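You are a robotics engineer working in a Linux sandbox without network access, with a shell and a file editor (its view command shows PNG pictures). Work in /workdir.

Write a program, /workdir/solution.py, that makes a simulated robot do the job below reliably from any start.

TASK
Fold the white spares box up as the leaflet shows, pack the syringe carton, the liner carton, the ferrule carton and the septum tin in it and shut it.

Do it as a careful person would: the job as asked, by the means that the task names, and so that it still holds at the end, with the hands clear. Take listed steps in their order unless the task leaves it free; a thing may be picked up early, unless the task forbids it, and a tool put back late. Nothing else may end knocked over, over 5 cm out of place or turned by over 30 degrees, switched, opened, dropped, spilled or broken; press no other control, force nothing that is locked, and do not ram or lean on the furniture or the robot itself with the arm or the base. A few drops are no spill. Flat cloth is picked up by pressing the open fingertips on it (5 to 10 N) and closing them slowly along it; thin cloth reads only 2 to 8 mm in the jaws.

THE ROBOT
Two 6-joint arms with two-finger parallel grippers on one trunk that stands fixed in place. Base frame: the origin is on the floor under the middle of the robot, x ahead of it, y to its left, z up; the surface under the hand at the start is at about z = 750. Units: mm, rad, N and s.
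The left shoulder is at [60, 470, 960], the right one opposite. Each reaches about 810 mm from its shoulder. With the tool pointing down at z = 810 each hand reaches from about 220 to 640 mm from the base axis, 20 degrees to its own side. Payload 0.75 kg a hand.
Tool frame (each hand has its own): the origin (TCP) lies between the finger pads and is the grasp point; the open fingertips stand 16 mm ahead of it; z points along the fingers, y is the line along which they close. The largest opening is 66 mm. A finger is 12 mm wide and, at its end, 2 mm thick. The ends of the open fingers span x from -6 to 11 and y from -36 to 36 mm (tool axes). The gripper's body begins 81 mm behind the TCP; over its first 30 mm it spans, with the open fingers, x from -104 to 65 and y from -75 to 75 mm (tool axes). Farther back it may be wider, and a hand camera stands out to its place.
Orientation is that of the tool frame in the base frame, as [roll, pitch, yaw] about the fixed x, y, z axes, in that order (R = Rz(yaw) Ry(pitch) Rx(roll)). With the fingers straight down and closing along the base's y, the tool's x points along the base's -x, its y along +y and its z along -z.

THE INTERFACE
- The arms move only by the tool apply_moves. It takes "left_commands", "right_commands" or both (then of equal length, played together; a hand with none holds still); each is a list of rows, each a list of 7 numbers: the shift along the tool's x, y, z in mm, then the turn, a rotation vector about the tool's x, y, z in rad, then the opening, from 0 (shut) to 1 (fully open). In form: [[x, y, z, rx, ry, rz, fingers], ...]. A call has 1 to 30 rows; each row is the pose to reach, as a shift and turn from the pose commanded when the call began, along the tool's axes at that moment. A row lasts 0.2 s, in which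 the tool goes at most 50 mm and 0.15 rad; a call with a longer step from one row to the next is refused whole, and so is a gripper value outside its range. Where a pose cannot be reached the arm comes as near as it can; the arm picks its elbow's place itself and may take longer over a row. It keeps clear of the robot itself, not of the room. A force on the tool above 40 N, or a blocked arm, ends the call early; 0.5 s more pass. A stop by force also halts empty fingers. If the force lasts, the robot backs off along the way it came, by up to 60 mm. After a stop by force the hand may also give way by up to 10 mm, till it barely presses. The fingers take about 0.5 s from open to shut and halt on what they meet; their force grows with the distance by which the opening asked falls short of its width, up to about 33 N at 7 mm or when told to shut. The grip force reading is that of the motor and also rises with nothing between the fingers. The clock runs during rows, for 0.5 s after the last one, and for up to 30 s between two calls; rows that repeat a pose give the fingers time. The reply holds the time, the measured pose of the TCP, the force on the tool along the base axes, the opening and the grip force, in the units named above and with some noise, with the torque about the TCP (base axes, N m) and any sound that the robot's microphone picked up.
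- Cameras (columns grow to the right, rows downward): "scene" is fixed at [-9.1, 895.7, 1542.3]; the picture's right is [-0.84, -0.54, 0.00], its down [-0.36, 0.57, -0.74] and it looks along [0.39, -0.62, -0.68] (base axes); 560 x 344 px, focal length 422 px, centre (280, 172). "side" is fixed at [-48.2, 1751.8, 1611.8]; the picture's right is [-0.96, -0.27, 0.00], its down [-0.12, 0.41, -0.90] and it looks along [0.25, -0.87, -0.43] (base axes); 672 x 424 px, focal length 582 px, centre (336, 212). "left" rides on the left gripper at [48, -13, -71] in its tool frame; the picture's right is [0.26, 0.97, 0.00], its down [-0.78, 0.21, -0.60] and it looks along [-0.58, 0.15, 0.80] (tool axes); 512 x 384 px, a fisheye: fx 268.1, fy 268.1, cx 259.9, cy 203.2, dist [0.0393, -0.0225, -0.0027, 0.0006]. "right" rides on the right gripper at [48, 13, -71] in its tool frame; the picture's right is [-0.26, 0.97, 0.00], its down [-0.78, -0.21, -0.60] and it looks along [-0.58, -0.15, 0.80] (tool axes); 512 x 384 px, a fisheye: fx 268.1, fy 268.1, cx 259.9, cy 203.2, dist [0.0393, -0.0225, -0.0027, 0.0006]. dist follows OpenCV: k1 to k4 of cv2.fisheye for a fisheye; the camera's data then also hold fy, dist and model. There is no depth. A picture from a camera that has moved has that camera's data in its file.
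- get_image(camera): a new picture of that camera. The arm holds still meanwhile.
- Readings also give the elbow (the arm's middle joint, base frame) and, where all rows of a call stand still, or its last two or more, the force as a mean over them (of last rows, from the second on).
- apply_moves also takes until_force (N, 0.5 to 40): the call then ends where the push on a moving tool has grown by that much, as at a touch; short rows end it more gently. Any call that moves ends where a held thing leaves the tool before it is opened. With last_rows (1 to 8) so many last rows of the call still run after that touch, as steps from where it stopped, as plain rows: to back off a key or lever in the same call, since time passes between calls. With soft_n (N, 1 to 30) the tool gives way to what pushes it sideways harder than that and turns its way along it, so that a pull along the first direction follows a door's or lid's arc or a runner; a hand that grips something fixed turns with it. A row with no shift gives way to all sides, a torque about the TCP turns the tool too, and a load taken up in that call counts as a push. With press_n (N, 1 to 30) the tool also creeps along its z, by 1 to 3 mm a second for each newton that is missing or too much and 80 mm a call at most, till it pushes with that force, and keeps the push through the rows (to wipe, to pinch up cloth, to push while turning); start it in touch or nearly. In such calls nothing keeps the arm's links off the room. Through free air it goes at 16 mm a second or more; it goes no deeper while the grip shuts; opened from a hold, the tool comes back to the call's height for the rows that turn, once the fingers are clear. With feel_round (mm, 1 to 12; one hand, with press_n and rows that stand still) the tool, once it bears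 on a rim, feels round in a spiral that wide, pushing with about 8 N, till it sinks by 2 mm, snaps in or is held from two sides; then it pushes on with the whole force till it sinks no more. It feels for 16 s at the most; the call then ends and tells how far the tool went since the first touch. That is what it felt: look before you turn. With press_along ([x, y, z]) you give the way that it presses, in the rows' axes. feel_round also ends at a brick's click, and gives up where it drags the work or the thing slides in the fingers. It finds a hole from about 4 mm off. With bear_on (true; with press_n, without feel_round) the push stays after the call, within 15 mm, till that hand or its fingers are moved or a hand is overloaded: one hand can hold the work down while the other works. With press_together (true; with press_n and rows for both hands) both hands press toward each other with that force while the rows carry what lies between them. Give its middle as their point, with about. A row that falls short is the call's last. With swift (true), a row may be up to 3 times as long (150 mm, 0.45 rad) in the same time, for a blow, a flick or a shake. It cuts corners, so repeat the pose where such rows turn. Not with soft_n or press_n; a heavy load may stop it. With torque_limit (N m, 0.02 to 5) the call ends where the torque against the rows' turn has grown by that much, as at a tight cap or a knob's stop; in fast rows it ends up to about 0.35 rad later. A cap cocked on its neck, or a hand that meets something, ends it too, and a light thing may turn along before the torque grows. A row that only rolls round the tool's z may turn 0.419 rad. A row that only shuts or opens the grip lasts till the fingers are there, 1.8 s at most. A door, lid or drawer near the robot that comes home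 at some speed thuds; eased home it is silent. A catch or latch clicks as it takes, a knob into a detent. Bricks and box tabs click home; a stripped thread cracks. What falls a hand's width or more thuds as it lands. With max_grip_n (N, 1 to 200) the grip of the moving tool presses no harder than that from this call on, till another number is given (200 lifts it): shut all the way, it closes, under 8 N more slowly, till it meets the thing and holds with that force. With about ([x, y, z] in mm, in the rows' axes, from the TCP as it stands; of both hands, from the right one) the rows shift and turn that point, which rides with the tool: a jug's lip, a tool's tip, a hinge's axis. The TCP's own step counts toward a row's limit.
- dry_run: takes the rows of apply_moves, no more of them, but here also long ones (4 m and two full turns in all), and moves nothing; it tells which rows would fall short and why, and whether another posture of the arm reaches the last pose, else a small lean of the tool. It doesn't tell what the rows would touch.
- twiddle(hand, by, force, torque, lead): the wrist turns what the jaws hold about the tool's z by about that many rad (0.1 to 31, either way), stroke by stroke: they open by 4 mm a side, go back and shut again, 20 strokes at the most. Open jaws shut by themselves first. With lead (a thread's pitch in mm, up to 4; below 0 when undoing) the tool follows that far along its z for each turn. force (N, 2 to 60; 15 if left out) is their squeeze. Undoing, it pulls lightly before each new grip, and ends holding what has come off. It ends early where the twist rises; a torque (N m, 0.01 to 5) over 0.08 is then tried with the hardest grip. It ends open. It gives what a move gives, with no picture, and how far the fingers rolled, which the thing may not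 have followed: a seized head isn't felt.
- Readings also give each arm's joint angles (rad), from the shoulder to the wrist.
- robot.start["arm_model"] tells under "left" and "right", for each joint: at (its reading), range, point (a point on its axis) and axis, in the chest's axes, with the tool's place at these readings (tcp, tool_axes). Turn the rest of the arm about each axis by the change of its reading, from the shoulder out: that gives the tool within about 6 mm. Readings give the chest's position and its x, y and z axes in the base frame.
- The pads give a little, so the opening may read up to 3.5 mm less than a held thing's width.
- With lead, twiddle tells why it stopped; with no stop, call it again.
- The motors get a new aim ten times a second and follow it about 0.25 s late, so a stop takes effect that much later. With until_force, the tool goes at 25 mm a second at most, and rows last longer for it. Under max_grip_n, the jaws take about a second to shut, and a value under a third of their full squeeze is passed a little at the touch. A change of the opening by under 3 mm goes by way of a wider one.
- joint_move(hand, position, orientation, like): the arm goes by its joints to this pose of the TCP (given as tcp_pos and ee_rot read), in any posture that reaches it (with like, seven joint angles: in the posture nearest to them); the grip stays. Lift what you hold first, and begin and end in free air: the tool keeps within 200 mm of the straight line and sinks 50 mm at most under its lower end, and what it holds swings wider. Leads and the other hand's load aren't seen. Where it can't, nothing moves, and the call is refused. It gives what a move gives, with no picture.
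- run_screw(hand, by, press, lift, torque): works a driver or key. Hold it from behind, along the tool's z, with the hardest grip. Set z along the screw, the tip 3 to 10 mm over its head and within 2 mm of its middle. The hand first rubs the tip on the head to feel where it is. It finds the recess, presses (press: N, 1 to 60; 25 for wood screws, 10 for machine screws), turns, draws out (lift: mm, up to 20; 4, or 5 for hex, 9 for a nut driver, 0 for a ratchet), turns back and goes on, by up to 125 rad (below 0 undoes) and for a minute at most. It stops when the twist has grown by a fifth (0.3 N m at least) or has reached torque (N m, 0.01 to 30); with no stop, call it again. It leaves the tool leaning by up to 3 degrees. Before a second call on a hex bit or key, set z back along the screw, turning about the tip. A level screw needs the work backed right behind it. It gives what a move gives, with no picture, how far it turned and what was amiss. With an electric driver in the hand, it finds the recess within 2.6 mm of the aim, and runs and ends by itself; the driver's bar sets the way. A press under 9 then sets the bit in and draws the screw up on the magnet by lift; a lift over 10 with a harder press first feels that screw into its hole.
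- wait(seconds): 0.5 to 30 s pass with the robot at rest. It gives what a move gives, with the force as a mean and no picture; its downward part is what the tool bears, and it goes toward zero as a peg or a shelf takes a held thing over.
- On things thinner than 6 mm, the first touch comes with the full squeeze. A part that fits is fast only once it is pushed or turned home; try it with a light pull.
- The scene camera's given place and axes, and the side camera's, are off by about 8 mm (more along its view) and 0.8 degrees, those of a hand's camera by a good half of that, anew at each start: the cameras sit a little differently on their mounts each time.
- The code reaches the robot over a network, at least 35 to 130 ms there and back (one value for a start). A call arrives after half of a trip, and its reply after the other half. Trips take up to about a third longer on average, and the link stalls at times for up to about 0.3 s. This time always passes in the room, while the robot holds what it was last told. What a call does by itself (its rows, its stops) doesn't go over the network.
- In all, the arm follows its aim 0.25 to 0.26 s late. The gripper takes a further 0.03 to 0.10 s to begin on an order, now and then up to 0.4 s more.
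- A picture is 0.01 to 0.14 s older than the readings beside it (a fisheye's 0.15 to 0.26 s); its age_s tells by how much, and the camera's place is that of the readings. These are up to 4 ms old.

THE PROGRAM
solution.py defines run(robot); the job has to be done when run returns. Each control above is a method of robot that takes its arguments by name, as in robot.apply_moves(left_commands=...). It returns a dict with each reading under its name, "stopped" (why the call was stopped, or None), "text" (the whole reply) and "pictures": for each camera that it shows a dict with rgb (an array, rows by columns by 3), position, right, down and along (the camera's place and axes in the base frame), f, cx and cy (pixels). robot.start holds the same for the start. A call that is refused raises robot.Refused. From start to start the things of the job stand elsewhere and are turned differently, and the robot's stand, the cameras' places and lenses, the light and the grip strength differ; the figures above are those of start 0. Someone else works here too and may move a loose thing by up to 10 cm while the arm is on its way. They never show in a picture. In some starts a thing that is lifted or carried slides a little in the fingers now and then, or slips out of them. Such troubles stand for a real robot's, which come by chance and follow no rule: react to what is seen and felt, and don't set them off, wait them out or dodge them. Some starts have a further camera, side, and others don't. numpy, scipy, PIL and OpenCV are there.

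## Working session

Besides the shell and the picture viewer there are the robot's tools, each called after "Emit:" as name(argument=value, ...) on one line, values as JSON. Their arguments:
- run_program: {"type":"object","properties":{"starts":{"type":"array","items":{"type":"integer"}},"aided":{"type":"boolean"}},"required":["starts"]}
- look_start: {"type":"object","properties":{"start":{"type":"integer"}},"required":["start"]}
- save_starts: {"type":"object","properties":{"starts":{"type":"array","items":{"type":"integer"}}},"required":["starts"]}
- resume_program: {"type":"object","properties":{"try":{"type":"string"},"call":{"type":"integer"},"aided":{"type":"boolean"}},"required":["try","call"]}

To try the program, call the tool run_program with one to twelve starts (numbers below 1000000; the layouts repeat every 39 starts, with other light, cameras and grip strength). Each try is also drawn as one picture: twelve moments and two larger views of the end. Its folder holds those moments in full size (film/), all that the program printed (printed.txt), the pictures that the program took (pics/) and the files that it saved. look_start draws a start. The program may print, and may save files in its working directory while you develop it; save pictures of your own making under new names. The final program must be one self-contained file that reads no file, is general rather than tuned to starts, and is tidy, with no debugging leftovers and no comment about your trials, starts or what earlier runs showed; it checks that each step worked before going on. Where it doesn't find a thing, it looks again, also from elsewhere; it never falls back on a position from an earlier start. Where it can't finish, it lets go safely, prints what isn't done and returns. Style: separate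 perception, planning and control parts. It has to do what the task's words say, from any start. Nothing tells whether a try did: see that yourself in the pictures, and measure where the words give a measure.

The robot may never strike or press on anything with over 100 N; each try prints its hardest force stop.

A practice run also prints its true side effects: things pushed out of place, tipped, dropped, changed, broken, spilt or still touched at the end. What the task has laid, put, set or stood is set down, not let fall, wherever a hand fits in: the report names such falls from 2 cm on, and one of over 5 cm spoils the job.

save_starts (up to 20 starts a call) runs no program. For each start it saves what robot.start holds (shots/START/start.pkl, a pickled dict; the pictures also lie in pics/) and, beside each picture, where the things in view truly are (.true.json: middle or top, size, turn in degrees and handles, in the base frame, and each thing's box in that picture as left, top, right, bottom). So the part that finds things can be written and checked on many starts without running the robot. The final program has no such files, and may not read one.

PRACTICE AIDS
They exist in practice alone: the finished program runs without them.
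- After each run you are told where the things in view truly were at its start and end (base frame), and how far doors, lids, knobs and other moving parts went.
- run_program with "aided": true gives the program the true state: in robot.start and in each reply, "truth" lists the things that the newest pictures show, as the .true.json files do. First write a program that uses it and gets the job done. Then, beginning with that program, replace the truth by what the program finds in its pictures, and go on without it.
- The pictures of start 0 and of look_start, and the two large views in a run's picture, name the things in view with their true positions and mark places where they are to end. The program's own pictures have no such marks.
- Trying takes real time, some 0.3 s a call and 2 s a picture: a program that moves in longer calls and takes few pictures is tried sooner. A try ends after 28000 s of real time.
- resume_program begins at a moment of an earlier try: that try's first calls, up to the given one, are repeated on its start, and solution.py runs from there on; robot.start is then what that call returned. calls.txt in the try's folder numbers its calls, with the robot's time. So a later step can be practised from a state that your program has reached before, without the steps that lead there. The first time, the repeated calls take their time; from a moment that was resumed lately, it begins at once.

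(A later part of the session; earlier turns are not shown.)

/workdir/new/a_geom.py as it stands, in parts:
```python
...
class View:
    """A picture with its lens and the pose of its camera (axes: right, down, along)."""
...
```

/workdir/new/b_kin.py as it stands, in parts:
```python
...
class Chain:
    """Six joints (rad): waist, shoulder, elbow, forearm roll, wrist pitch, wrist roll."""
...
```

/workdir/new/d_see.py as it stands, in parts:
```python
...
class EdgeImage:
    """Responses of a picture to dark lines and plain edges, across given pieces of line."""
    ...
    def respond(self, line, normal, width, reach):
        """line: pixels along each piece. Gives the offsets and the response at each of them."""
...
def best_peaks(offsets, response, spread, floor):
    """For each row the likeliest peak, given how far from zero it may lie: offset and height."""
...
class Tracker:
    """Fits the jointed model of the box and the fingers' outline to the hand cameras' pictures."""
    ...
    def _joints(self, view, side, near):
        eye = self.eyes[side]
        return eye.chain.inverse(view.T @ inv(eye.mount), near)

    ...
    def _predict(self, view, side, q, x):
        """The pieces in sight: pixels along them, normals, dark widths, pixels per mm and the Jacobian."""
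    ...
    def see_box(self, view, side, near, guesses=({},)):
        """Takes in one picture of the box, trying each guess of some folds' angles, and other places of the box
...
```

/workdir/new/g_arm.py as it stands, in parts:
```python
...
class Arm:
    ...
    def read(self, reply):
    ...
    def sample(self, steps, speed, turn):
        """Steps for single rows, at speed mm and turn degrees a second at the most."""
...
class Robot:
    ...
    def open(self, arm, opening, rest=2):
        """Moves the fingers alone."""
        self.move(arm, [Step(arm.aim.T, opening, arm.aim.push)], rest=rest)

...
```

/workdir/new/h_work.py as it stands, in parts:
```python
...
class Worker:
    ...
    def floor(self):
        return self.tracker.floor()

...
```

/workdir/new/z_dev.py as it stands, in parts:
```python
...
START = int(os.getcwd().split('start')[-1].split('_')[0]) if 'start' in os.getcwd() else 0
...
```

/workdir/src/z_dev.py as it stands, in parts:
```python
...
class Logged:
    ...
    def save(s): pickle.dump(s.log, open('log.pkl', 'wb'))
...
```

```bash
cd /workdir; for s in 0 3 6 14 17 21; do echo "== $s"; grep -E "BENCH|STATE|Trying|TROUBLE|STOP|FAIL|CRASH" runs/078_start$s/more.txt | cut -c1-170; done; cut -c1-150 runs/078_start3/more.txt | sed -n '1,75p'
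```

```text
== 0
STATE cameras call 0 0s cpu 1 real 0
STATE blank call 12 27s cpu 10 real 77
STATE edge call 14 34s cpu 11 real 90
STATE tray call 19 41s cpu 11 real 105
BENCH edge 181 tray [ 392. -132.] 150.0 ([392.0, -135.0, 756.0], 57.0)
64 102s fork<fold_side L(118,-1.8,16.0 w23.4 g32 F14) R(-0,-428.5,209.6 w65.9 g0 F-1) | 365,277,0,y-2 sr=40 f=1 STOP stopped in row 2 (left hand): the force on the tool p
Trying again to fold a side up: stopped in row 2 (left hand): the force on the tool passed its limit at 40 N (the readings are from after the stop); the commanded pose is
76 115s fork<fold_side L(118,-0.0,14.2 w25.8 g33 F13) | 362,278,0,y-3 sr=36 STOP stopped in row 2 (left hand): the force on the tool passed its limit at 40 N (the reading
Trying again to fold a side up: stopped in row 2 (left hand): the force on the tool passed its limit at 40 N (the readings are from after the stop); the commanded pose is
142 221s fork<fold_side L(-111,-1.2,13.1 w31.2 g0 F4) | 441,292,1,y1 sl=26 f=1 STOP stopped in row 2 (left hand): the force on the tool passed its limit at 40 N (the read
Trying again to fold a side up: stopped in row 2 (left hand): the force on the tool passed its limit at 40 N (the readings are from after the stop); the commanded pose is
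154 236s fork<fold_side L(-110,-2.8,14.4 w29.4 g0 F4) | 455,292,1,y2 sl=27 sr=79 STOP stopped in row 3 (left hand): the force on the tool passed its limit at 40 N (the re
Trying again to fold a side up: stopped in row 3 (left hand): the force on the tool passed its limit at 40 N (the readings are from after the stop); the commanded pose is
Trying again to turn an ear in: the left arm has no room for the move
Trying again to turn an ear in: the left arm has no room for the move
Trying again to turn an ear in: the left arm has no room for the move
Trying again to turn an ear in: the left arm has no room for the move
Trying again to turn an ear in: the left arm has no room for the move
TROUBLE could not turn an ear in
== 3
STATE cameras call 0 0s cpu 1 real 0
STATE blank call 12 28s cpu 6 real 72
STATE edge call 14 31s cpu 7 real 79
STATE tray call 19 40s cpu 7 real 97
BENCH edge 179 tray [ 344. -116.] 4.0 ([343.0, -122.0, 756.0], 95.0)
Trying again to turn an ear in: the left arm has no room for the move
Trying again to turn an ear in: the left arm has no room for the move
Trying again to turn an ear in: the left arm has no room for the move
Trying again to turn an ear in: the left arm has no room for the move
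Trying again to turn an ear in: the left arm has no room for the move
TROUBLE could not turn an ear in
== 6
STATE cameras call 0 0s cpu 1 real 0
STATE blank call 12 26s cpu 6 real 54
STATE edge call 14 29s cpu 6 real 59
STATE tray call 19 36s cpu 7 real 70
BENCH edge 199 tray [392. -40.] 142.0 ([385.0, -44.0, 756.0], 50.0)
109 177s fork<fold_side L(-113,-1.9,9.4 w34.4 g0 F2) | 429,312,1,y1 sl=25 sr=79 f=1 STOP stopped in row 2 (left hand): the force on the tool passed its limit at 40 N (the
Trying again to fold a side up: stopped in row 2 (left hand): the force on the tool passed its limit at 40 N (the readings are from after the stop); the commanded pose is
121 192s fork<fold_side L(-112,-1.0,9.0 w35.9 g0 F4) | 438,313,0,y3 sl=25 STOP stopped in row 2 (left hand): the force on the tool passed its limit at 40 N (the readings
Trying again to fold a side up: stopped in row 2 (left hand): the force on the tool passed its limit at 40 N (the readings are from after the stop); the commanded pose is
Trying again to turn an ear in: the left arm has no room for the move
Trying again to turn an ear in: the left arm has no room for the move
Trying again to turn an ear in: the left arm has no room for the move
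Trying again to turn an ear in: the left arm has no room for the move
187 SEE look<far_enough l FAIL 3 0.55 7.7s at 440,314,y2 d(3,2,y0) rb-3/-1
Trying again to turn an ear in: the left arm has no room for the move
TROUBLE could not turn an ear in
== 14
STATE cameras call 0 0s cpu 1 real 0
STATE blank call 12 27s cpu 7 real 71
STATE edge call 14 31s cpu 7 real 79
STATE tray call 19 41s cpu 7 real 99
BENCH edge 199 tray [ 384. -260.] 62.0 ([373.0, -255.0, 756.0], 151.0)
Trying again to turn an ear in: the left arm has no room for the move
Trying again to turn an ear in: the left arm has no room for the move
Trying again to turn an ear in: the left arm has no room for the move
Trying again to turn an ear in: the left arm has no room for the move
Trying again to turn an ear in: the left arm has no room for the move
Trying again to turn an ear in: the left arm has no room for the move
TROUBLE could not turn an ear in
== 17
STATE cameras call 0 0s cpu 1 real 0
STATE blank call 12 28s cpu 6 real 53
STATE edge call 14 31s cpu 6 real 58
STATE tray call 19 39s cpu 7 real 70
BENCH edge 264 tray [ 488. -120.] 64.0 ([494.0, -103.0, 756.0], 154.0)
66 112s fork<fold_side L(118,-1.3,14.7 w35.0 g0 F1) | 455,294,1,y-1 sr=25 f=1 STOP stopped in row 2 (left hand): the force on the tool passed its limit at 40 N (the readi
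Trying again to fold a side up: stopped in row 2 (left hand): the force on the tool passed its limit at 40 N (the readings are from after the stop); the commanded pose is
Trying again to turn an ear in: the left arm has no room for the move
Trying again to turn an ear in: the left arm has no room for the move
Trying again to turn an ear in: the left arm has no room for the move
Trying again to turn an ear in: the left arm has no room for the move
Trying again to turn an ear in: the left arm has no room for the move
TROUBLE could not turn an ear in
== 21
STATE cameras call 0 0s cpu 1 real 0
STATE blank call 12 30s cpu 11 real 80
STATE edge call 14 33s cpu 11 real 88
STATE tray call 19 42s cpu 11 real 105
BENCH edge 268 tray [ 468. -220.] 4.0 ([462.0, -191.0, 756.0], 94.0)
61 SEE look<look_at_flap l FAIL 1 0.47 7.3s at 453,278,y1 d(4,-2,y0) sr17/20
63 SEE look<look_at_flap l FAIL -2 0.49 7.3s at 453,278,y1 d(4,-2,y0) sr17/20
107 SEE look<look_at_flap l FAIL -2 0.39 7.2s at 434,321,y-0 d(-9,4,y-1) sl-1/19!!
125 SEE look<look_at_flap l FAIL 1 0.55 7.2s at 443,319,y1 d(-2,0,y-0) sl84/82
141 SEE look<look_at_flap l FAIL 1 0.52 7.4s at 448,321,y2 d(-0,0,y-0) sl84/83
157 SEE look<far_enough l FAIL 6 0.62 8.5s at 447,324,y2 d(7,11,y5) lb88/83!!
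161 SEE look<far_enough l FAIL 5 0.60 4.4s at 441,316,y-3 d(1,3,y0)
Trying again to turn an ear in: the left arm has no room for the move
Trying again to turn an ear in: the left arm has no room for the move
Trying again to turn an ear in: the left arm has no room for the move
Trying again to turn an ear in: the left arm has no room for the move
Trying again to turn an ear in: the left arm has no room for the move
TROUBLE could not turn an ear in
STATE cameras call 0 0s cpu 1 real 0
1 1s jump<find_blank L(372,297.9,236.9 w66.1 g0 F0) R(319,-147.2,281.6 w66.1 g0 F-1) | 389,211,0,y-4 
2 2s find_blank<run L(370,299.2,244.8 w66.1 g0 F4) | 389,211,0,y-4 
3 SEE find_blank<run l ok 38 0.93 0.2s at 384,212,y-6 d(-5,1,y-2)
4 10s go<look L(-2,60.6,127.7 w66.1 g0 F3) R(-28,-364.4,281.7 w66.1 g0 F-0) | 389,211,0,y-4 
5 SEE look<find_blank l ok 35 0.90 0.3s at 385,211,y-6 d(-4,0,y-2)
6 14s go<look L(-20,-0.2,89.2 w66.1 g0 F-3) R(-30,-363.4,281.7 w66.1 g0 F0) | 389,211,0,y-4 
7 SEE look<find_blank l ok 26 0.93 0.1s at 385,209,y-5 d(-4,-2,y-1)
8 18s go<look L(-11,-1.2,79.2 w66.1 g0 F-0) R(-36,-361.0,281.7 w66.1 g0 F0) | 389,211,0,y-4 
9 23s go<look L(20,0.8,88.5 w66.1 g0 F-0) | 389,211,0,y-4 
10 SEE look<find_blank l ok 22 0.89 0.1s at 384,210,y-5 d(-5,-1,y-1)
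11 28s go<look L(-0,-29.3,90.6 w66.1 g0 F-2) R(-36,-361.2,281.5 w66.1 g0 F0) | 389,211,0,y-4 
12 SEE look<find_blank l ok 20 0.85 0.1s at 384,209,y-4 d(-5,-2,y-0)
STATE blank call 12 28s cpu 6 real 72
13 31s go<find_edge L(-19,59.3,209.2 w66.1 g0 F-4) R(-38,-360.8,281.4 w66.1 g0 F-1) | 389,211,0,y-4 
STATE edge call 14 31s cpu 7 real 79
15 34s go<find_tray L(-18,59.3,209.6 w66.1 g0 F-3) R(17,-268.7,208.5 w66.1 g0 F-2) | 389,211,0,y-4 
17 37s go<find_tray R(29,-408.3,204.7 w66.1 g0 F-0) | 389,211,0,y-4 
19 40s go<park R(-6,-361.2,201.8 w66.1 g0 F0) | 389,211,0,y-4 
STATE tray call 19 40s cpu 7 real 97
BENCH edge 179 tray [ 344. -116.] 4.0 ([343.0, -122.0, 756.0], 95.0)
20 42s go<look L(0,-0.2,90.1 w66.1 g0 F-3) R(-7,-361.4,202.0 w66.1 g0 F-0) | 389,211,0,y-4 
21 SEE look<drag l ok 23 0.89 0.2s at 384,210,y-5 d(-5,-1,y-1)
22 44s drag<fold_sides_and_ears L(0,-0.7,10.6 w66.1 g0 F4) R(-6,-361.7,202.1 w66.1 g0 F-0) | 389,211,0,y-4 
23 45s drag<fold_sides_and_ears L(-2,1.5,3.1 w65.5 g0 F18) R(-7,-361.8,202.3 w66.1 g0 F0) | 389,211,0,y-4 
24 48s drag<fold_sides_and_ears L(-20,63.4,3.6 w64.7 g0 F14) R(-7,-361.8,202.5 w66.1 g0 F-1) | 375,273,0,y-5 
25 49s drag<fold_sides_and_ears L(-23,70.3,3.5 w65.0 g0 F14) | 373,280,0,y-5 
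26 50s drag<fold_sides_and_ears L(0,0.0,80.9 w66.3 g0 F-7) R(15,-430.5,203.2 w66.1 g0 F-1) | 373,280,1,y-5 
27 54s go<look L(134,0.6,86.0 w66.3 g0 F-1) R(15,-430.4,203.7 w66.1 g0 F0) | 373,280,1,y-5 
28 SEE look<look_at_flap l ok 12 0.90 1.1s at 369,278,y-5 d(-4,-2,y-0) sr-1/0
29 58s pinch<fold_side L(114,0.6,8.5 w66.3 g0 F5) R(20,-428.6,204.1 w66.1 g0 F-0) | 373,280,1,y-5 
30 59s pinch<fold_side L(114,1.3,1.5 w64.9 g0 F16) | 373,280,1,y-5 
31 60s pinch<fold_side L(114,1.3,1.5 w65.0 g0 F18) R(20,-428.7,204.5 w66.1 g0 F-0) | 373,280,1,y-5 
32 61s pinch<fold_side L(113,1.3,1.6 w65.3 g0 F17) | 373,280,1,y-5 
33 62s pinch<fold_side L(113,1.4,1.5 w65.4 g0 F19) | 373,280,1,y-5 
34 63s pinch<fold_side L(113,1.4,1.5 w65.4 g0 F21) | 373,280,1,y-5 
35 64s pinch<fold_side L(113,1.3,1.3 w65.3 g0 F22) | 373,280,1,y-5 
36 65s pinch<fold_side L(114,1.4,1.1 w65.3 g0 F21) | 373,280,1,y-5 
37 66s pinch<fold_side L(114,1.0,0.9 w65.3 g0 F22) | 373,280,1,y-5 
38 66s pinch<fold_side L(113,0.9,0.5 w65.1 g0 F22) | 373,280,1,y-5 
39 67s pinch<fold_side L(113,0.9,0.5 w65.0 g0 F22) | 373,280,1,y-5 
40 68s pinch<fold_side L(114,1.0,0.6 w65.8 g0 F22) R(20,-428.5,205.6 w66.1 g0 F-1) | 373,280,0,y-5 
41 69s pinch<fold_side L(113,1.1,0.9 w64.2 g17 F20) | 374,280,0,y-5 sr=1 
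42 72s pinch<fold_side L(108,0.8,18.1 w60.6 g7 F15) | 373,280,0,y-5 sr=38 
43 75s wait<pinch L(108,0.6,18.1 w60.6 g7 F16) | 372,280,0,y-5 
44 77s pinch<fold_side L(117,0.4,58.9 w65.8 g0 F1) R(20,-428.7,206.5 w66.1 g0 F-1) | 366,282,1,y-5 sr=17 
45 79s go<look L(134,0.2,85.8 w65.8 g0 F-0) | 366,282,1,y-5 
46 SEE look<look_at_flap l ok 10 0.93 1.0s at 362,280,y-6 d(-4,-2,y-1) sr17/17
47 82s pinch<fold_side L(112,0.3,8.5 w65.8 g0 F4) R(31,-429.6,207.1 w66.1 g0 F-1) | 366,282,1,y-5 
48 84s pinch<fold_side L(111,0.9,1.7 w65.1 g0 F16) | 366,282,1,y-5 
49 84s pinch<fold_side L(111,1.0,1.6 w65.3 g0 F19) | 366,282,1,y-5 
50 86s pinch<fold_side L(111,1.0,1.6 w65.2 g0 F16) | 366,282,1,y-5 
51 86s pinch<fold_side L(111,1.0,1.5 w65.1 g0 F21) | 366,282,1,y-5 
52 87s pinch<fold_side L(111,1.0,1.5 w65.1 g0 F21) R(31,-429.5,207.6 w66.1 g0 F-1) | 366,282,1,y-5 
53 88s pinch<fold_side L(111,0.9,1.2 w65.3 g0 F20) R(31,-429.4,207.5 w66.1 g0 F-1) | 366,282,1,y-5 
54 89s pinch<fold_side L(112,0.7,1.1 w65.3 g0 F20) R(31,-429.4,207.6 w66.1 g0 F-1) | 366,282,1,y-5 
55 90s pinch<fold_side L(112,0.8,1.0 w65.3 g0 F20) | 366,282,1,y-5 
56 91s pinch<fold_side L(112,0.7,0.6 w65.3 g0 F20) | 366,282,0,y-5 
57 92s pinch<fold_side L(112,0.7,0.8 w66.1 g0 F23) | 366,282,0,y-5 
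58 93s pinch<fold_side L(111,0.8,1.2 w62.3 g13 F19) | 367,282,0,y-5 
59 97s pinch<fold_side L(104,0.0,17.1 w57.7 g0 F16) R(31,-429.5,208.2 w66.1 g0 F-1) | 365,282,0,y-6 sr=24 
60 98s pinch<fold_side L(118,0.9,60.3 w66.0 g0 F1) | 362,283,0,y-6 
61 100s go<look L(134,-0.6,86.4 w66.0 g0 F-0) R(31,-429.5,208.4 w66.1 g0 F-0) | 362,283,0,y-6 
62 SEE look<look_at_flap l ok 11 0.89 1.0s at 358,281,y-6 d(-4,-2,y-0) sr24/24
63 103s go<fork L(116,-0.9,65.5 w60.9 g0 F-3) R(38,-430.5,208.5 w66.1 g0 F-1) | 362,283,0,y-6 
64 105s fork<fold_side L(114,-0.3,9.0 w60.9 g0 F5) | 362,283,0,y-6 
65 106s fork<fold_side L(115,-0.5,4.7 w60.9 g0 F4) | 362,283,0,y-6 
66 107s fork<fold_side L(118,-0.7,10.9 w29.2 g27 F14) R(38,-430.3,208.8 w66.1 g0 F-1) | 359,284,0,y-6 sr=32 
67 108s fork<fold_side L(126,-2.6,26.1 w13.5 g27 F4) | 372,281,0,y-6 sr=54 f=1 
68 109s fork<fold_side L(119,-2.2,34.6 w5.6 g27 F3) | 377,280,0,y-6 sr=73 f=0 
69 111s fork<fold_side L(93,0.2,38.2 w1.9 g27 F-4) | 362,284,1,y-6 sl=1 sr=88 
70 114s fold_side<until L(64,1.2,25.9 w2.9 g27 F8) | 360,287,0,y-5 sr=139 rf=-5 rb=-5 
71 118s wait<fold_side L(63,1.3,24.3 w2.2 g27 F7) R(38,-430.3,209.6 w66.1 g0 F-0) | 360,287,0,y-5 sr=143 rf=-13 rb=-14 
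72 122s fold_side<until L(96,-0.3,38.7 w2.0 g27 F1) | 362,287,2,y-6 sr=84 f=1 b=-1 rf=-1 rb=-1 
73 124s release<fold_side L(95,-0.1,38.0 w21.8 g0 F0) | 362,287,1,y-6 sr=81 b=0 
```

```bash
cd /workdir; cat > tr <<'E'
#!/bin/bash
# tr RUN START FROM TO
awk -v a=$3 -v b=$4 '($1+0>=a && $1+0<=b) {p=1} ($1+0>b) {p=0} p' /workdir/runs/$1_start$2/more.txt | sed -E "${KEEPR:-s/R\([^)]*w6[56][^)]*\) //}; s/<[a-z_]*//" | cut -c1-${W:-140}
E
chmod +x tr; ./tr 078 0 59 64; ./tr 078 0 70 76; ./tr 078 0 137 142; ./tr 078 0 159 172;  ./tr 078 17 61 66; grep -h fork runs/06[5-9]*/more.txt | cut -c1-330 | head; grep -n "def sample" -A14 src/e_arm.py
```

```text
59 96s go L(134,-0.4,86.7 w66.0 g0 F-1) | 367,277,1,y-2 
60 SEE look l ok 11 0.96 1.1s at 363,277,y-2 d(-4,0,y0) sr23/22
61 99s go L(116,-1.5,65.9 w61.9 g0 F-4) | 367,277,1,y-2 
62 100s fork L(114,-0.1,7.0 w61.9 g0 F4) | 367,277,1,y-2 
63 101s fork L(114,-0.7,3.0 w61.9 g0 F6) | 367,277,0,y-2 
64 102s fork L(118,-1.8,16.0 w23.4 g32 F14) | 365,277,0,y-2 sr=40 f=1 STOP stopped in row 2 (left hand): the force on the tool passed its li
Trying again to fold a side up: stopped in row 2 (left hand): the force on the tool passed its limit at 40 N (the readings are from after th
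70 108s jump L(120,-2.4,77.9 w43.4 g0 F4) | 365,277,0,y-2 
71 110s go L(135,0.8,85.6 w66.0 g0 F1) | 365,277,0,y-2 
72 SEE look l ok 11 0.92 1.1s at 361,277,y-2 d(-4,0,y-0) sr23/23
73 112s go L(116,0.4,65.8 w61.9 g0 F-4) | 365,277,0,y-2 
74 114s fork L(116,0.5,10.5 w61.9 g0 F5) | 365,277,0,y-2 
75 114s fork L(116,0.6,4.7 w61.9 g0 F5) | 365,277,0,y-2 
76 115s fork L(118,-0.0,14.2 w25.8 g33 F13) | 362,278,0,y-3 sr=36 STOP stopped in row 2 (left hand): the force on the tool passed its limit 
Trying again to fold a side up: stopped in row 2 (left hand): the force on the tool passed its limit at 40 N (the readings are from after th
137 215s go L(-136,0.3,85.5 w65.5 g0 F-3) | 429,294,0,y0 
138 SEE look l ok 18 0.96 1.4s at 425,294,y-0 d(-4,-0,y-0) sl25/23
139 218s go L(-115,0.5,66.9 w60.5 g0 F3) | 429,294,0,y0 
140 219s fork L(-115,1.9,8.0 w60.5 g0 F6) | 429,294,0,y0 
141 220s fork L(-115,2.5,3.9 w60.5 g0 F6) | 429,294,0,y0 
142 221s fork L(-111,-1.2,13.1 w31.2 g0 F4) | 441,292,1,y1 sl=26 f=1 STOP stopped in row 2 (left hand): the force on the tool passed its lim
Trying again to fold a side up: stopped in row 2 (left hand): the force on the tool passed its limit at 40 N (the readings are from after th
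159 241s jump | 455,292,0,y2 
160 242s jump L(-111,-3.0,75.4 w49.5 g0 F4) | 455,292,0,y2 
161 244s go L(-135,2.1,87.8 w65.9 g0 F-5) | 455,292,0,y2 
162 SEE look l ok 17 0.91 1.7s at 451,293,y2 d(-4,1,y0) sl24/24
163 247s go L(-116,1.0,67.8 w61.1 g0 F2) | 455,292,0,y2 
164 248s fork L(-115,0.9,11.1 w61.1 g0 F5) | 455,292,0,y2 
165 249s fork L(-116,1.5,3.8 w61.1 g0 F6) | 455,292,0,y2 
166 250s fork L(-106,-3.7,22.5 w14.4 g33 F20) | 462,292,0,y4 sl=54 
167 251s fork L(-103,-4.7,27.5 w9.0 g33 F12) | 460,291,0,y4 sl=64 
168 252s fork L(-110,-2.6,31.1 w2.3 g34 F-1) | 439,290,0,y3 sl=85 
169 254s fork L(-95,-0.1,35.3 w1.9 g33 F2) | 452,291,3,y1 sl=88 b=-1 
170 257s fold_side L(-65,-1.7,20.0 w2.5 g33 F10) | 459,290,0,y2 sl=140 f=0 b=0 lf=-6 lb=-5 
171 261s wait L(-64,-1.7,19.2 w2.1 g32 F7) | 459,290,0,y2 sl=142 lf=-12 lb=-12 
172 265s fold_side L(-94,-0.6,36.0 w1.8 g33 F-7) | 455,291,3,y2 sl=82 b=-1 lf=-1 lb=-1 
61 100s go L(135,0.2,85.8 w65.8 g0 F-1) | 458,296,0,y-1 
62 SEE look l ok 28 0.94 1.4s at 454,298,y-1 d(-4,2,y-0) sr22/22
63 109s go L(117,-0.9,66.4 w61.9 g0 F-4) | 458,296,0,y-1 
64 110s fork L(114,-0.5,5.8 w61.9 g0 F4) | 458,296,0,y-1 
65 111s fork L(114,0.3,4.0 w61.9 g0 F7) | 458,296,0,y-1 
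66 112s fork L(118,-1.3,14.7 w35.0 g0 F1) | 455,294,1,y-1 sr=25 f=1 STOP stopped in row 2 (left hand): the force on the tool passed its limi
Trying again to fold a side up: stopped in row 2 (left hand): the force on the tool passed its limit at 40 N (the readings are from after th
wing_r fork -1 -18 34 met[33d w23.0 g33 i12,11.6 o35,11.6 F17] f[51d w12.4 g33 i21 F3] f[67d w6.7 g33 i20 F0] f[89d w2.1 g33 i-0 F-7]
wing_r fork -1 -18 33 met[35d w24.4 g34 i14,10.5 o39,10.6 F18] f[54d w11.9 g33 i24 F5] f[73d w4.9 g33 i22 F2] f[89d w1.7 g33 i2 F-6]
wing_l fork 1 0 34 met[30d w24.4 g32 i7,8.6 o32,8.2 F15] f[43d w14.7 g32 i11 F5] f[63d w6.9 g33 i11 F-3] f[89d w1.8 g33 i1 F2]
flap fork 1 0 32 met[29d w25.0 g33 i11,7.7 o36,7.7 F17] f[44d w14.1 g33 i15 F2] f[59d w8.9 g33 i12 F-1] f[88d w2.0 g33 i-2 F-7]
79:    def sample(self, steps, speed, turn):
80-        """Steps for single rows, at speed mm and turn degrees a second at the most."""
81-        rows, last = [], self.aim
82-        for step in steps:
83-            opening = last.opening if step.opening is None else step.opening
84-            move = to_six(inv(last.T) @ step.T)
85-            shift = np.linalg.norm(step.T[:3, 3] - last.T[:3, 3]) + 0.4 * abs(step.push - last.push)
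86-            seconds = max(shift / speed, np.degrees(np.linalg.norm(move[3:])) / turn)
87-            n = max(1, int(np.ceil(seconds / 0.2 - 1e-6)))
88-            rows += [Step(blend(last.T, step.T, t), opening if opening == 0 else last.opening + t * (opening - last.opening),
89-                          last.push + t * (step.push - last.push)) for t in np.arange(1, n + 1) / n]
90-            last = rows[-1]
91-        return rows
92-
93-    def commands(self, steps):
```

```bash
cd /workdir; ./tr 078 3 74 82; ./tr 078 3 150 200; grep SEE runs/078_start21/more.txt | cut -c1-130 | sed 's/look<//'
```

```text
74 125s release L(101,-0.4,88.5 w21.8 g0 F-7) | 362,287,1,y-6 
75 126s go L(136,-0.4,87.9 w65.9 g0 F2) | 362,287,1,y-6 
76 SEE look l ok 7 0.79 6.1s at 359,293,y-6 d(-3,6,y-0) sr79/81
77 134s go L(96,-0.1,92.4 w23.9 g0 F-4) | 362,287,1,y-6 
78 136s fork L(96,-0.6,37.1 w23.9 g0 F4) | 362,287,1,y-6 
79 137s fork L(96,-0.0,32.0 w23.9 g0 F4) | 362,287,1,y-6 
80 138s fork L(99,0.7,31.7 w1.6 g27 F1) | 369,287,1,y-6 sr=89 
81 139s fork L(93,1.5,31.7 w1.6 g27 F-5) | 362,288,1,y-6 sr=90 
82 142s fold_side L(69,2.6,22.4 w2.7 g27 F10) | 361,291,0,y-5 sr=140 f=0 lf=1 rf=-5 rb=-5 
150 258s wait L(-60,-0.2,21.6 w2.3 g27 F6) | 432,294,0,y4 sl=141 lf=-10 lb=-10 
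151 262s fold_side L(-96,0.5,39.4 w2.0 g28 F-4) | 424,295,3,y3 sl=83 lf=-1 lb=-1 
152 264s release L(-96,0.7,39.6 w22.0 g0 F-0) | 425,295,1,y3 sl=80 
153 266s release L(-102,-0.1,86.3 w22.0 g0 F-7) | 425,295,1,y3 
154 267s go L(-135,-0.0,85.8 w66.2 g0 F-5) | 425,295,1,y3 
155 SEE look l ok 14 0.88 1.5s at 422,295,y3 d(-3,-0,y-0) sl80/80
156 271s go L(-110,116.1,96.1 w39.8 g0 F-1) | 425,295,1,y3 
157 SEE look l ok 19 0.90 0.2s at 423,295,y3 d(-2,-0,y0)
158 273s take L(-99,119.2,39.2 w26.0 g0 F6) | 425,295,1,y3 
159 275s take L(-99,118.9,38.4 w2.0 g27 F10) | 426,295,1,y3 lb=0 
160 279s roll L(-59,80.6,45.8 w2.0 g27 F4) | 421,290,0,y1 lb=83 
161 284s roll L(-87,38.7,41.4 w2.1 g27 F-3) | 421,292,1,y1 sl=81 lb=160 
162 287s wait | 421,292,1,y1 sl=80 
163 290s roll L(-59,78.5,45.7 w1.6 g27 F-4) | 421,291,1,y1 lb=86 
164 292s release L(-59,78.6,45.8 w21.9 g0 F-1) | 421,291,1,y1 
165 293s release L(-71,79.8,102.2 w21.9 g0 F-8) | 421,291,1,y1 
166 295s go L(-25,55.8,107.4 w65.6 g0 F-1) | 421,291,1,y1 
167 SEE look l ok 25 0.86 1.8s at 420,291,y1 d(-1,-0,y0) lb86/86
168 302s go L(103,117.5,93.3 w39.6 g0 F-1) | 421,291,1,y1 
169 SEE look l ok 13 0.80 0.2s at 417,291,y1 d(-4,0,y0)
170 304s take L(96,118.0,35.7 w25.6 g0 F4) | 421,291,1,y1 
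171 305s take L(96,117.8,35.3 w1.8 g27 F6) | 421,291,1,y1 sr=82 rb=0 
172 310s roll L(60,80.7,45.3 w1.8 g27 F-3) | 445,272,3,y15 f=1 b=-2 rb=72 
173 314s roll L(86,40.7,39.7 w1.8 g27 F1) | 446,271,2,y16 sr=83 b=-1 rb=149 
174 318s wait L(87,40.5,39.8 w1.8 g27 F2) | 446,271,2,y16 
175 321s roll L(60,77.8,45.0 w1.8 g27 F-4) | 447,269,2,y16 sr=82 rb=74 
176 322s release L(60,79.3,45.2 w21.7 g0 F-4) | 447,270,1,y16 b=0 
177 323s release L(66,79.1,105.7 w21.7 g0 F-7) | 447,270,1,y16 
178 325s go L(25,54.6,111.5 w66.1 g0 F-2) | 447,270,1,y16 
179 SEE look l ok 19 0.82 1.8s at 443,270,y15 d(-4,-0,y-1) rb74/74
180 329s go L(24,55.2,109.9 w66.1 g0 F-2) | 447,270,1,y16 
181 SEE look l ok 22 0.87 0.1s at 444,270,y15 d(-3,-0,y-1)
Trying again to turn an ear in: the left arm has no room for the move
182 330s let_go L(27,51.0,117.1 w66.1 g0 F-7) | 447,270,1,y16 
183 331s let_go L(28,50.7,117.6 w66.1 g0 F-7) | 447,270,1,y16 
184 333s let_go L(26,51.2,176.1 w66.1 g0 F-8) | 447,270,1,y16 
185 334s let_go L(27,51.2,176.5 w66.1 g0 F-7) | 447,270,1,y16 
186 335s jump L(26,51.5,174.6 w66.1 g0 F3) | 447,270,1,y16 
187 335s jump L(26,51.7,174.2 w66.1 g0 F3) | 447,270,1,y16 
188 338s go L(26,-55.9,107.6 w66.1 g0 F-1) | 447,270,1,y16 
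189 SEE look l ok 22 0.89 1.3s at 445,269,y16 d(-2,-1,y-0) rf-1/-1
Trying again to turn an ear in: the left arm has no room for the move
190 340s let_go L(27,-60.3,114.4 w66.1 g0 F-8) | 447,270,1,y16 
191 342s let_go L(27,-60.4,115.1 w66.1 g0 F-7) | 447,270,1,y16 
192 343s let_go L(25,-59.9,174.9 w66.1 g0 F-8) | 447,270,1,y16 
193 344s let_go | 447,270,1,y16 
194 345s jump L(26,-59.8,173.2 w66.1 g0 F4) | 447,270,1,y16 
195 346s jump | 447,270,1,y16 
196 348s go L(23,-55.1,109.7 w66.1 g0 F6) | 447,270,1,y16 
197 SEE look l ok 23 0.91 1.8s at 445,270,y16 d(-2,-0,y-0) rf-1/-1
Trying again to turn an ear in: the left arm has no room for the move
198 351s let_go L(25,-55.0,110.9 w66.1 g0 F-7) | 447,270,1,y16 
199 352s let_go L(26,-55.1,111.6 w66.1 g0 F-6) | 447,270,1,y16 
200 354s let_go L(26,-54.6,172.5 w66.1 g0 F-7) | 447,270,1,y16 
3 SEE find_blank<run l ok 24 0.87 0.2s at 471,217,y1 d(-1,2,y0)
5 SEE find_blank l ok 14 0.68 4.6s at 471,217,y1 d(-1,2,y0)
7 SEE find_blank l ok 21 0.92 0.1s at 471,217,y1 d(-1,2,y0)
10 SEE find_blank l ok 18 0.93 0.1s at 471,217,y1 d(-1,2,y0)
12 SEE find_blank l ok 12 0.85 0.1s at 471,217,y1 d(-1,2,y0)
21 SEE drag l ok 21 0.88 0.1s at 471,217,y1 d(-1,2,y0)
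28 SEE look_at_flap l ok 15 0.75 7.4s at 458,278,y1 d(-1,1,y0) sr2/0
45 SEE look_at_flap l ok 22 0.88 1.7s at 453,278,y1 d(-0,0,y0) sr17/16
61 SEE look_at_flap l FAIL 1 0.47 7.3s at 453,278,y1 d(4,-2,y0) sr17/20
63 SEE look_at_flap l FAIL -2 0.49 7.3s at 453,278,y1 d(4,-2,y0) sr17/20
65 SEE look_at_flap l ok 23 0.81 1.7s at 448,281,y1 d(-1,1,y-0) sr21/20
67 SEE look_at_flap l ok 15 0.76 4.4s at 449,282,y1 d(-0,2,y0)
81 SEE look_at_flap l ok 15 0.84 1.7s at 449,283,y1 d(-1,2,y0) sr81/81
83 SEE take l ok 16 0.86 0.2s at 450,284,y1 d(-0,3,y0)
90 SEE slide l ok 10 0.65 4.7s at 434,321,y0 d(0,2,y0)
92 SEE look_at_flap l ok 15 0.91 1.4s at 434,321,y-0 d(0,2,y-0) sl-1/1
107 SEE look_at_flap l FAIL -2 0.39 7.2s at 434,321,y-0 d(-9,4,y-1) sl-1/19!!
109 SEE look_at_flap l ok 16 0.88 1.6s at 442,319,y1 d(-1,2,y-0) sl22/19
111 SEE look_at_flap l ok 12 0.79 4.9s at 443,319,y1 d(-0,2,y-0)
125 SEE look_at_flap l FAIL 1 0.55 7.2s at 443,319,y1 d(-2,0,y-0) sl84/82
127 SEE look_at_flap l ok 16 0.88 1.7s at 448,321,y1 d(3,2,y0) sl78/82
129 SEE look_at_flap l ok 5 0.75 3.9s at 448,321,y2 d(3,2,y1)
141 SEE look_at_flap l FAIL 1 0.52 7.4s at 448,321,y2 d(-0,0,y-0) sl84/83
143 SEE look_at_flap l ok 19 0.89 1.7s at 450,324,y2 d(2,3,y0) sl81/83
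145 SEE look_at_flap l ok 3 0.68 3.9s at 450,324,y2 d(2,3,y0)
147 SEE take l ok 13 0.83 0.2s at 447,324,y2 d(-1,3,y-0)
157 SEE far_enough l FAIL 6 0.62 8.5s at 447,324,y2 d(7,11,y5) lb88/83!!
159 SEE far_enough l ok 17 0.76 8.3s at 441,316,y-3 d(1,3,y0) lb82/83
161 SEE far_enough l FAIL 5 0.60 4.4s at 441,316,y-3 d(1,3,y0)
163 SEE far_enough l ok 22 0.75 4.4s at 441,317,y-3 d(1,4,y0)
165 SEE far_enough l ok 17 0.76 4.2s at 441,316,y-3 d(1,3,y0)
167 SEE take l ok 11 0.76 3.4s at 439,316,y-3 d(-1,3,y0)
177 SEE far_enough l ok 10 0.73 7.3s at 457,299,y8 d(2,3,y-0) rb78/78
179 SEE far_enough l ok 15 0.78 4.4s at 456,299,y8 d(1,3,y-0)
187 SEE far_enough l ok 16 0.84 1.9s at 457,299,y8 d(2,3,y-0) rf-0/-1
195 SEE far_enough l ok 10 0.67 7.5s at 457,299,y8 d(2,3,y-0) rf-1/-1
203 SEE far_enough l ok 19 0.90 1.7s at 457,299,y8 d(2,3,y-0) rf-0/-1
211 SEE far_enough l ok 19 0.88 1.7s at 457,299,y8 d(2,3,y-0) rf-0/-1
219 SEE far_enough l ok 19 0.85 1.8s at 457,299,y8 d(2,3,y-0) rf-0/-1
```

```bash
cd /workdir; cat > dev.py <<'E'
import sys,pickle,json,glob,time
for f in sorted(glob.glob('/workdir/new/[a-y]_*.py')): exec(open(f).read())
from PIL import Image
np.set_printoptions(suppress=True,linewidth=200)
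_logs={}
def load(run,start):
    k=(run,start)
    if k not in _logs: _logs.clear(); _logs[k]=pickle.load(open(f'/workdir/runs/{run}_start{start}/log.pkl','rb'))
    return _logs[k]
def case(run,start,n):
    log=load(run,start); d=pickle.load(open(f'/workdir/runs/{run}_start{start}/see_{n}.pkl','rb')); st=log[0][2]
    ns=sorted(int(f.split('see_')[1][:-4]) for f in glob.glob(f'/workdir/runs/{run}_start{start}/see_*.pkl')); gi=[r for k,a,r in log if k=='get_image']
    off=n-next(i for i,(k,a,r) in enumerate(log) if k=='get_image' and np.allclose(0,0)) if False else 0
    first=int(open(f'/workdir/runs/{run}_start{start}/more.txt').read().split('\n')[1].split()[0]) if 'arm_model' not in st else 1
    if 'arm_model' not in st: st=pickle.load(open(f'/workdir/shots/{start%39}/start.pkl','rb')); first=int(next(l for l in open(f'/workdir/runs/{run}_start{start}/more.txt') if l[0].isdigit()).split()[0])
    tr=Tracker({s:Chain(st,s) for s in ('left','right')}); tr.belief.x,tr.belief.P=d['x'].copy(),d['P'].copy(); r=log[n-first+1][2]
    return tr,View(r['pictures'][d['side']]),d,r
def draw(tr,v,side,near,k=1.5):
    im=cv2.resize(v.rgb,None,fx=k,fy=k,interpolation=cv2.INTER_CUBIC); P=lambda p:((np.asarray(p)+.5)*k-.5).round().astype(np.int32)
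    line,normal,width,zoom,J=tr._predict(v,side,tr._joints(v,side,near),tr.belief.x); image=EdgeImage(v)
    off,resp=image.respond(line,normal,width,6); o,h=best_peaks(off,resp,np.full(len(line),1.5),0.018); clear=v.sample(image.clear,line).min(1)>.99
    for l,oo,hh,c in zip(line,o,h,clear):
        if c: cv2.polylines(im,[P(l[3:-3])],False,(0,200,0) if hh>0 and abs(oo)<2 else (255,0,0))
    return im
def sheet(ims,n,path='/workdir/v/a.png'):
    h=max(i.shape[0] for i in ims);w=max(i.shape[1] for i in ims)
    W=np.zeros((h*(-(-len(ims)//n)),w*n,3),np.uint8)
    for k,i in enumerate(ims):W[k//n*h:k//n*h+i.shape[0],k%n*w:k%n*w+i.shape[1]]=i
    Image.fromarray(W).save(path)
if __name__=='__main__':
    ims=[]
    for n in sys.argv[3:]:
        tr,v,d,r=case(sys.argv[1],int(sys.argv[2]),int(n)); ok=tr.see_box(v,d['side'],d['near'],d['guesses']); print(n,ok,np.round(tr.quality,2),tr.floor()[:2,3].round())
        ims.append(draw(tr,v,d['side'],d['near'],1.5 if len(sys.argv)<8 else 1))
    sheet(ims,2 if len(ims)<5 else 3)
E
python3 dev.py 078 21 61 107 125 161
```

```text
61 False [0.58 0.48] [453. 278.]
107 False [-2.48  0.39] [434. 321.]
125 False [1.27 0.55] [443. 319.]
161 False [5.26 0.6 ] [441. 316.]
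```

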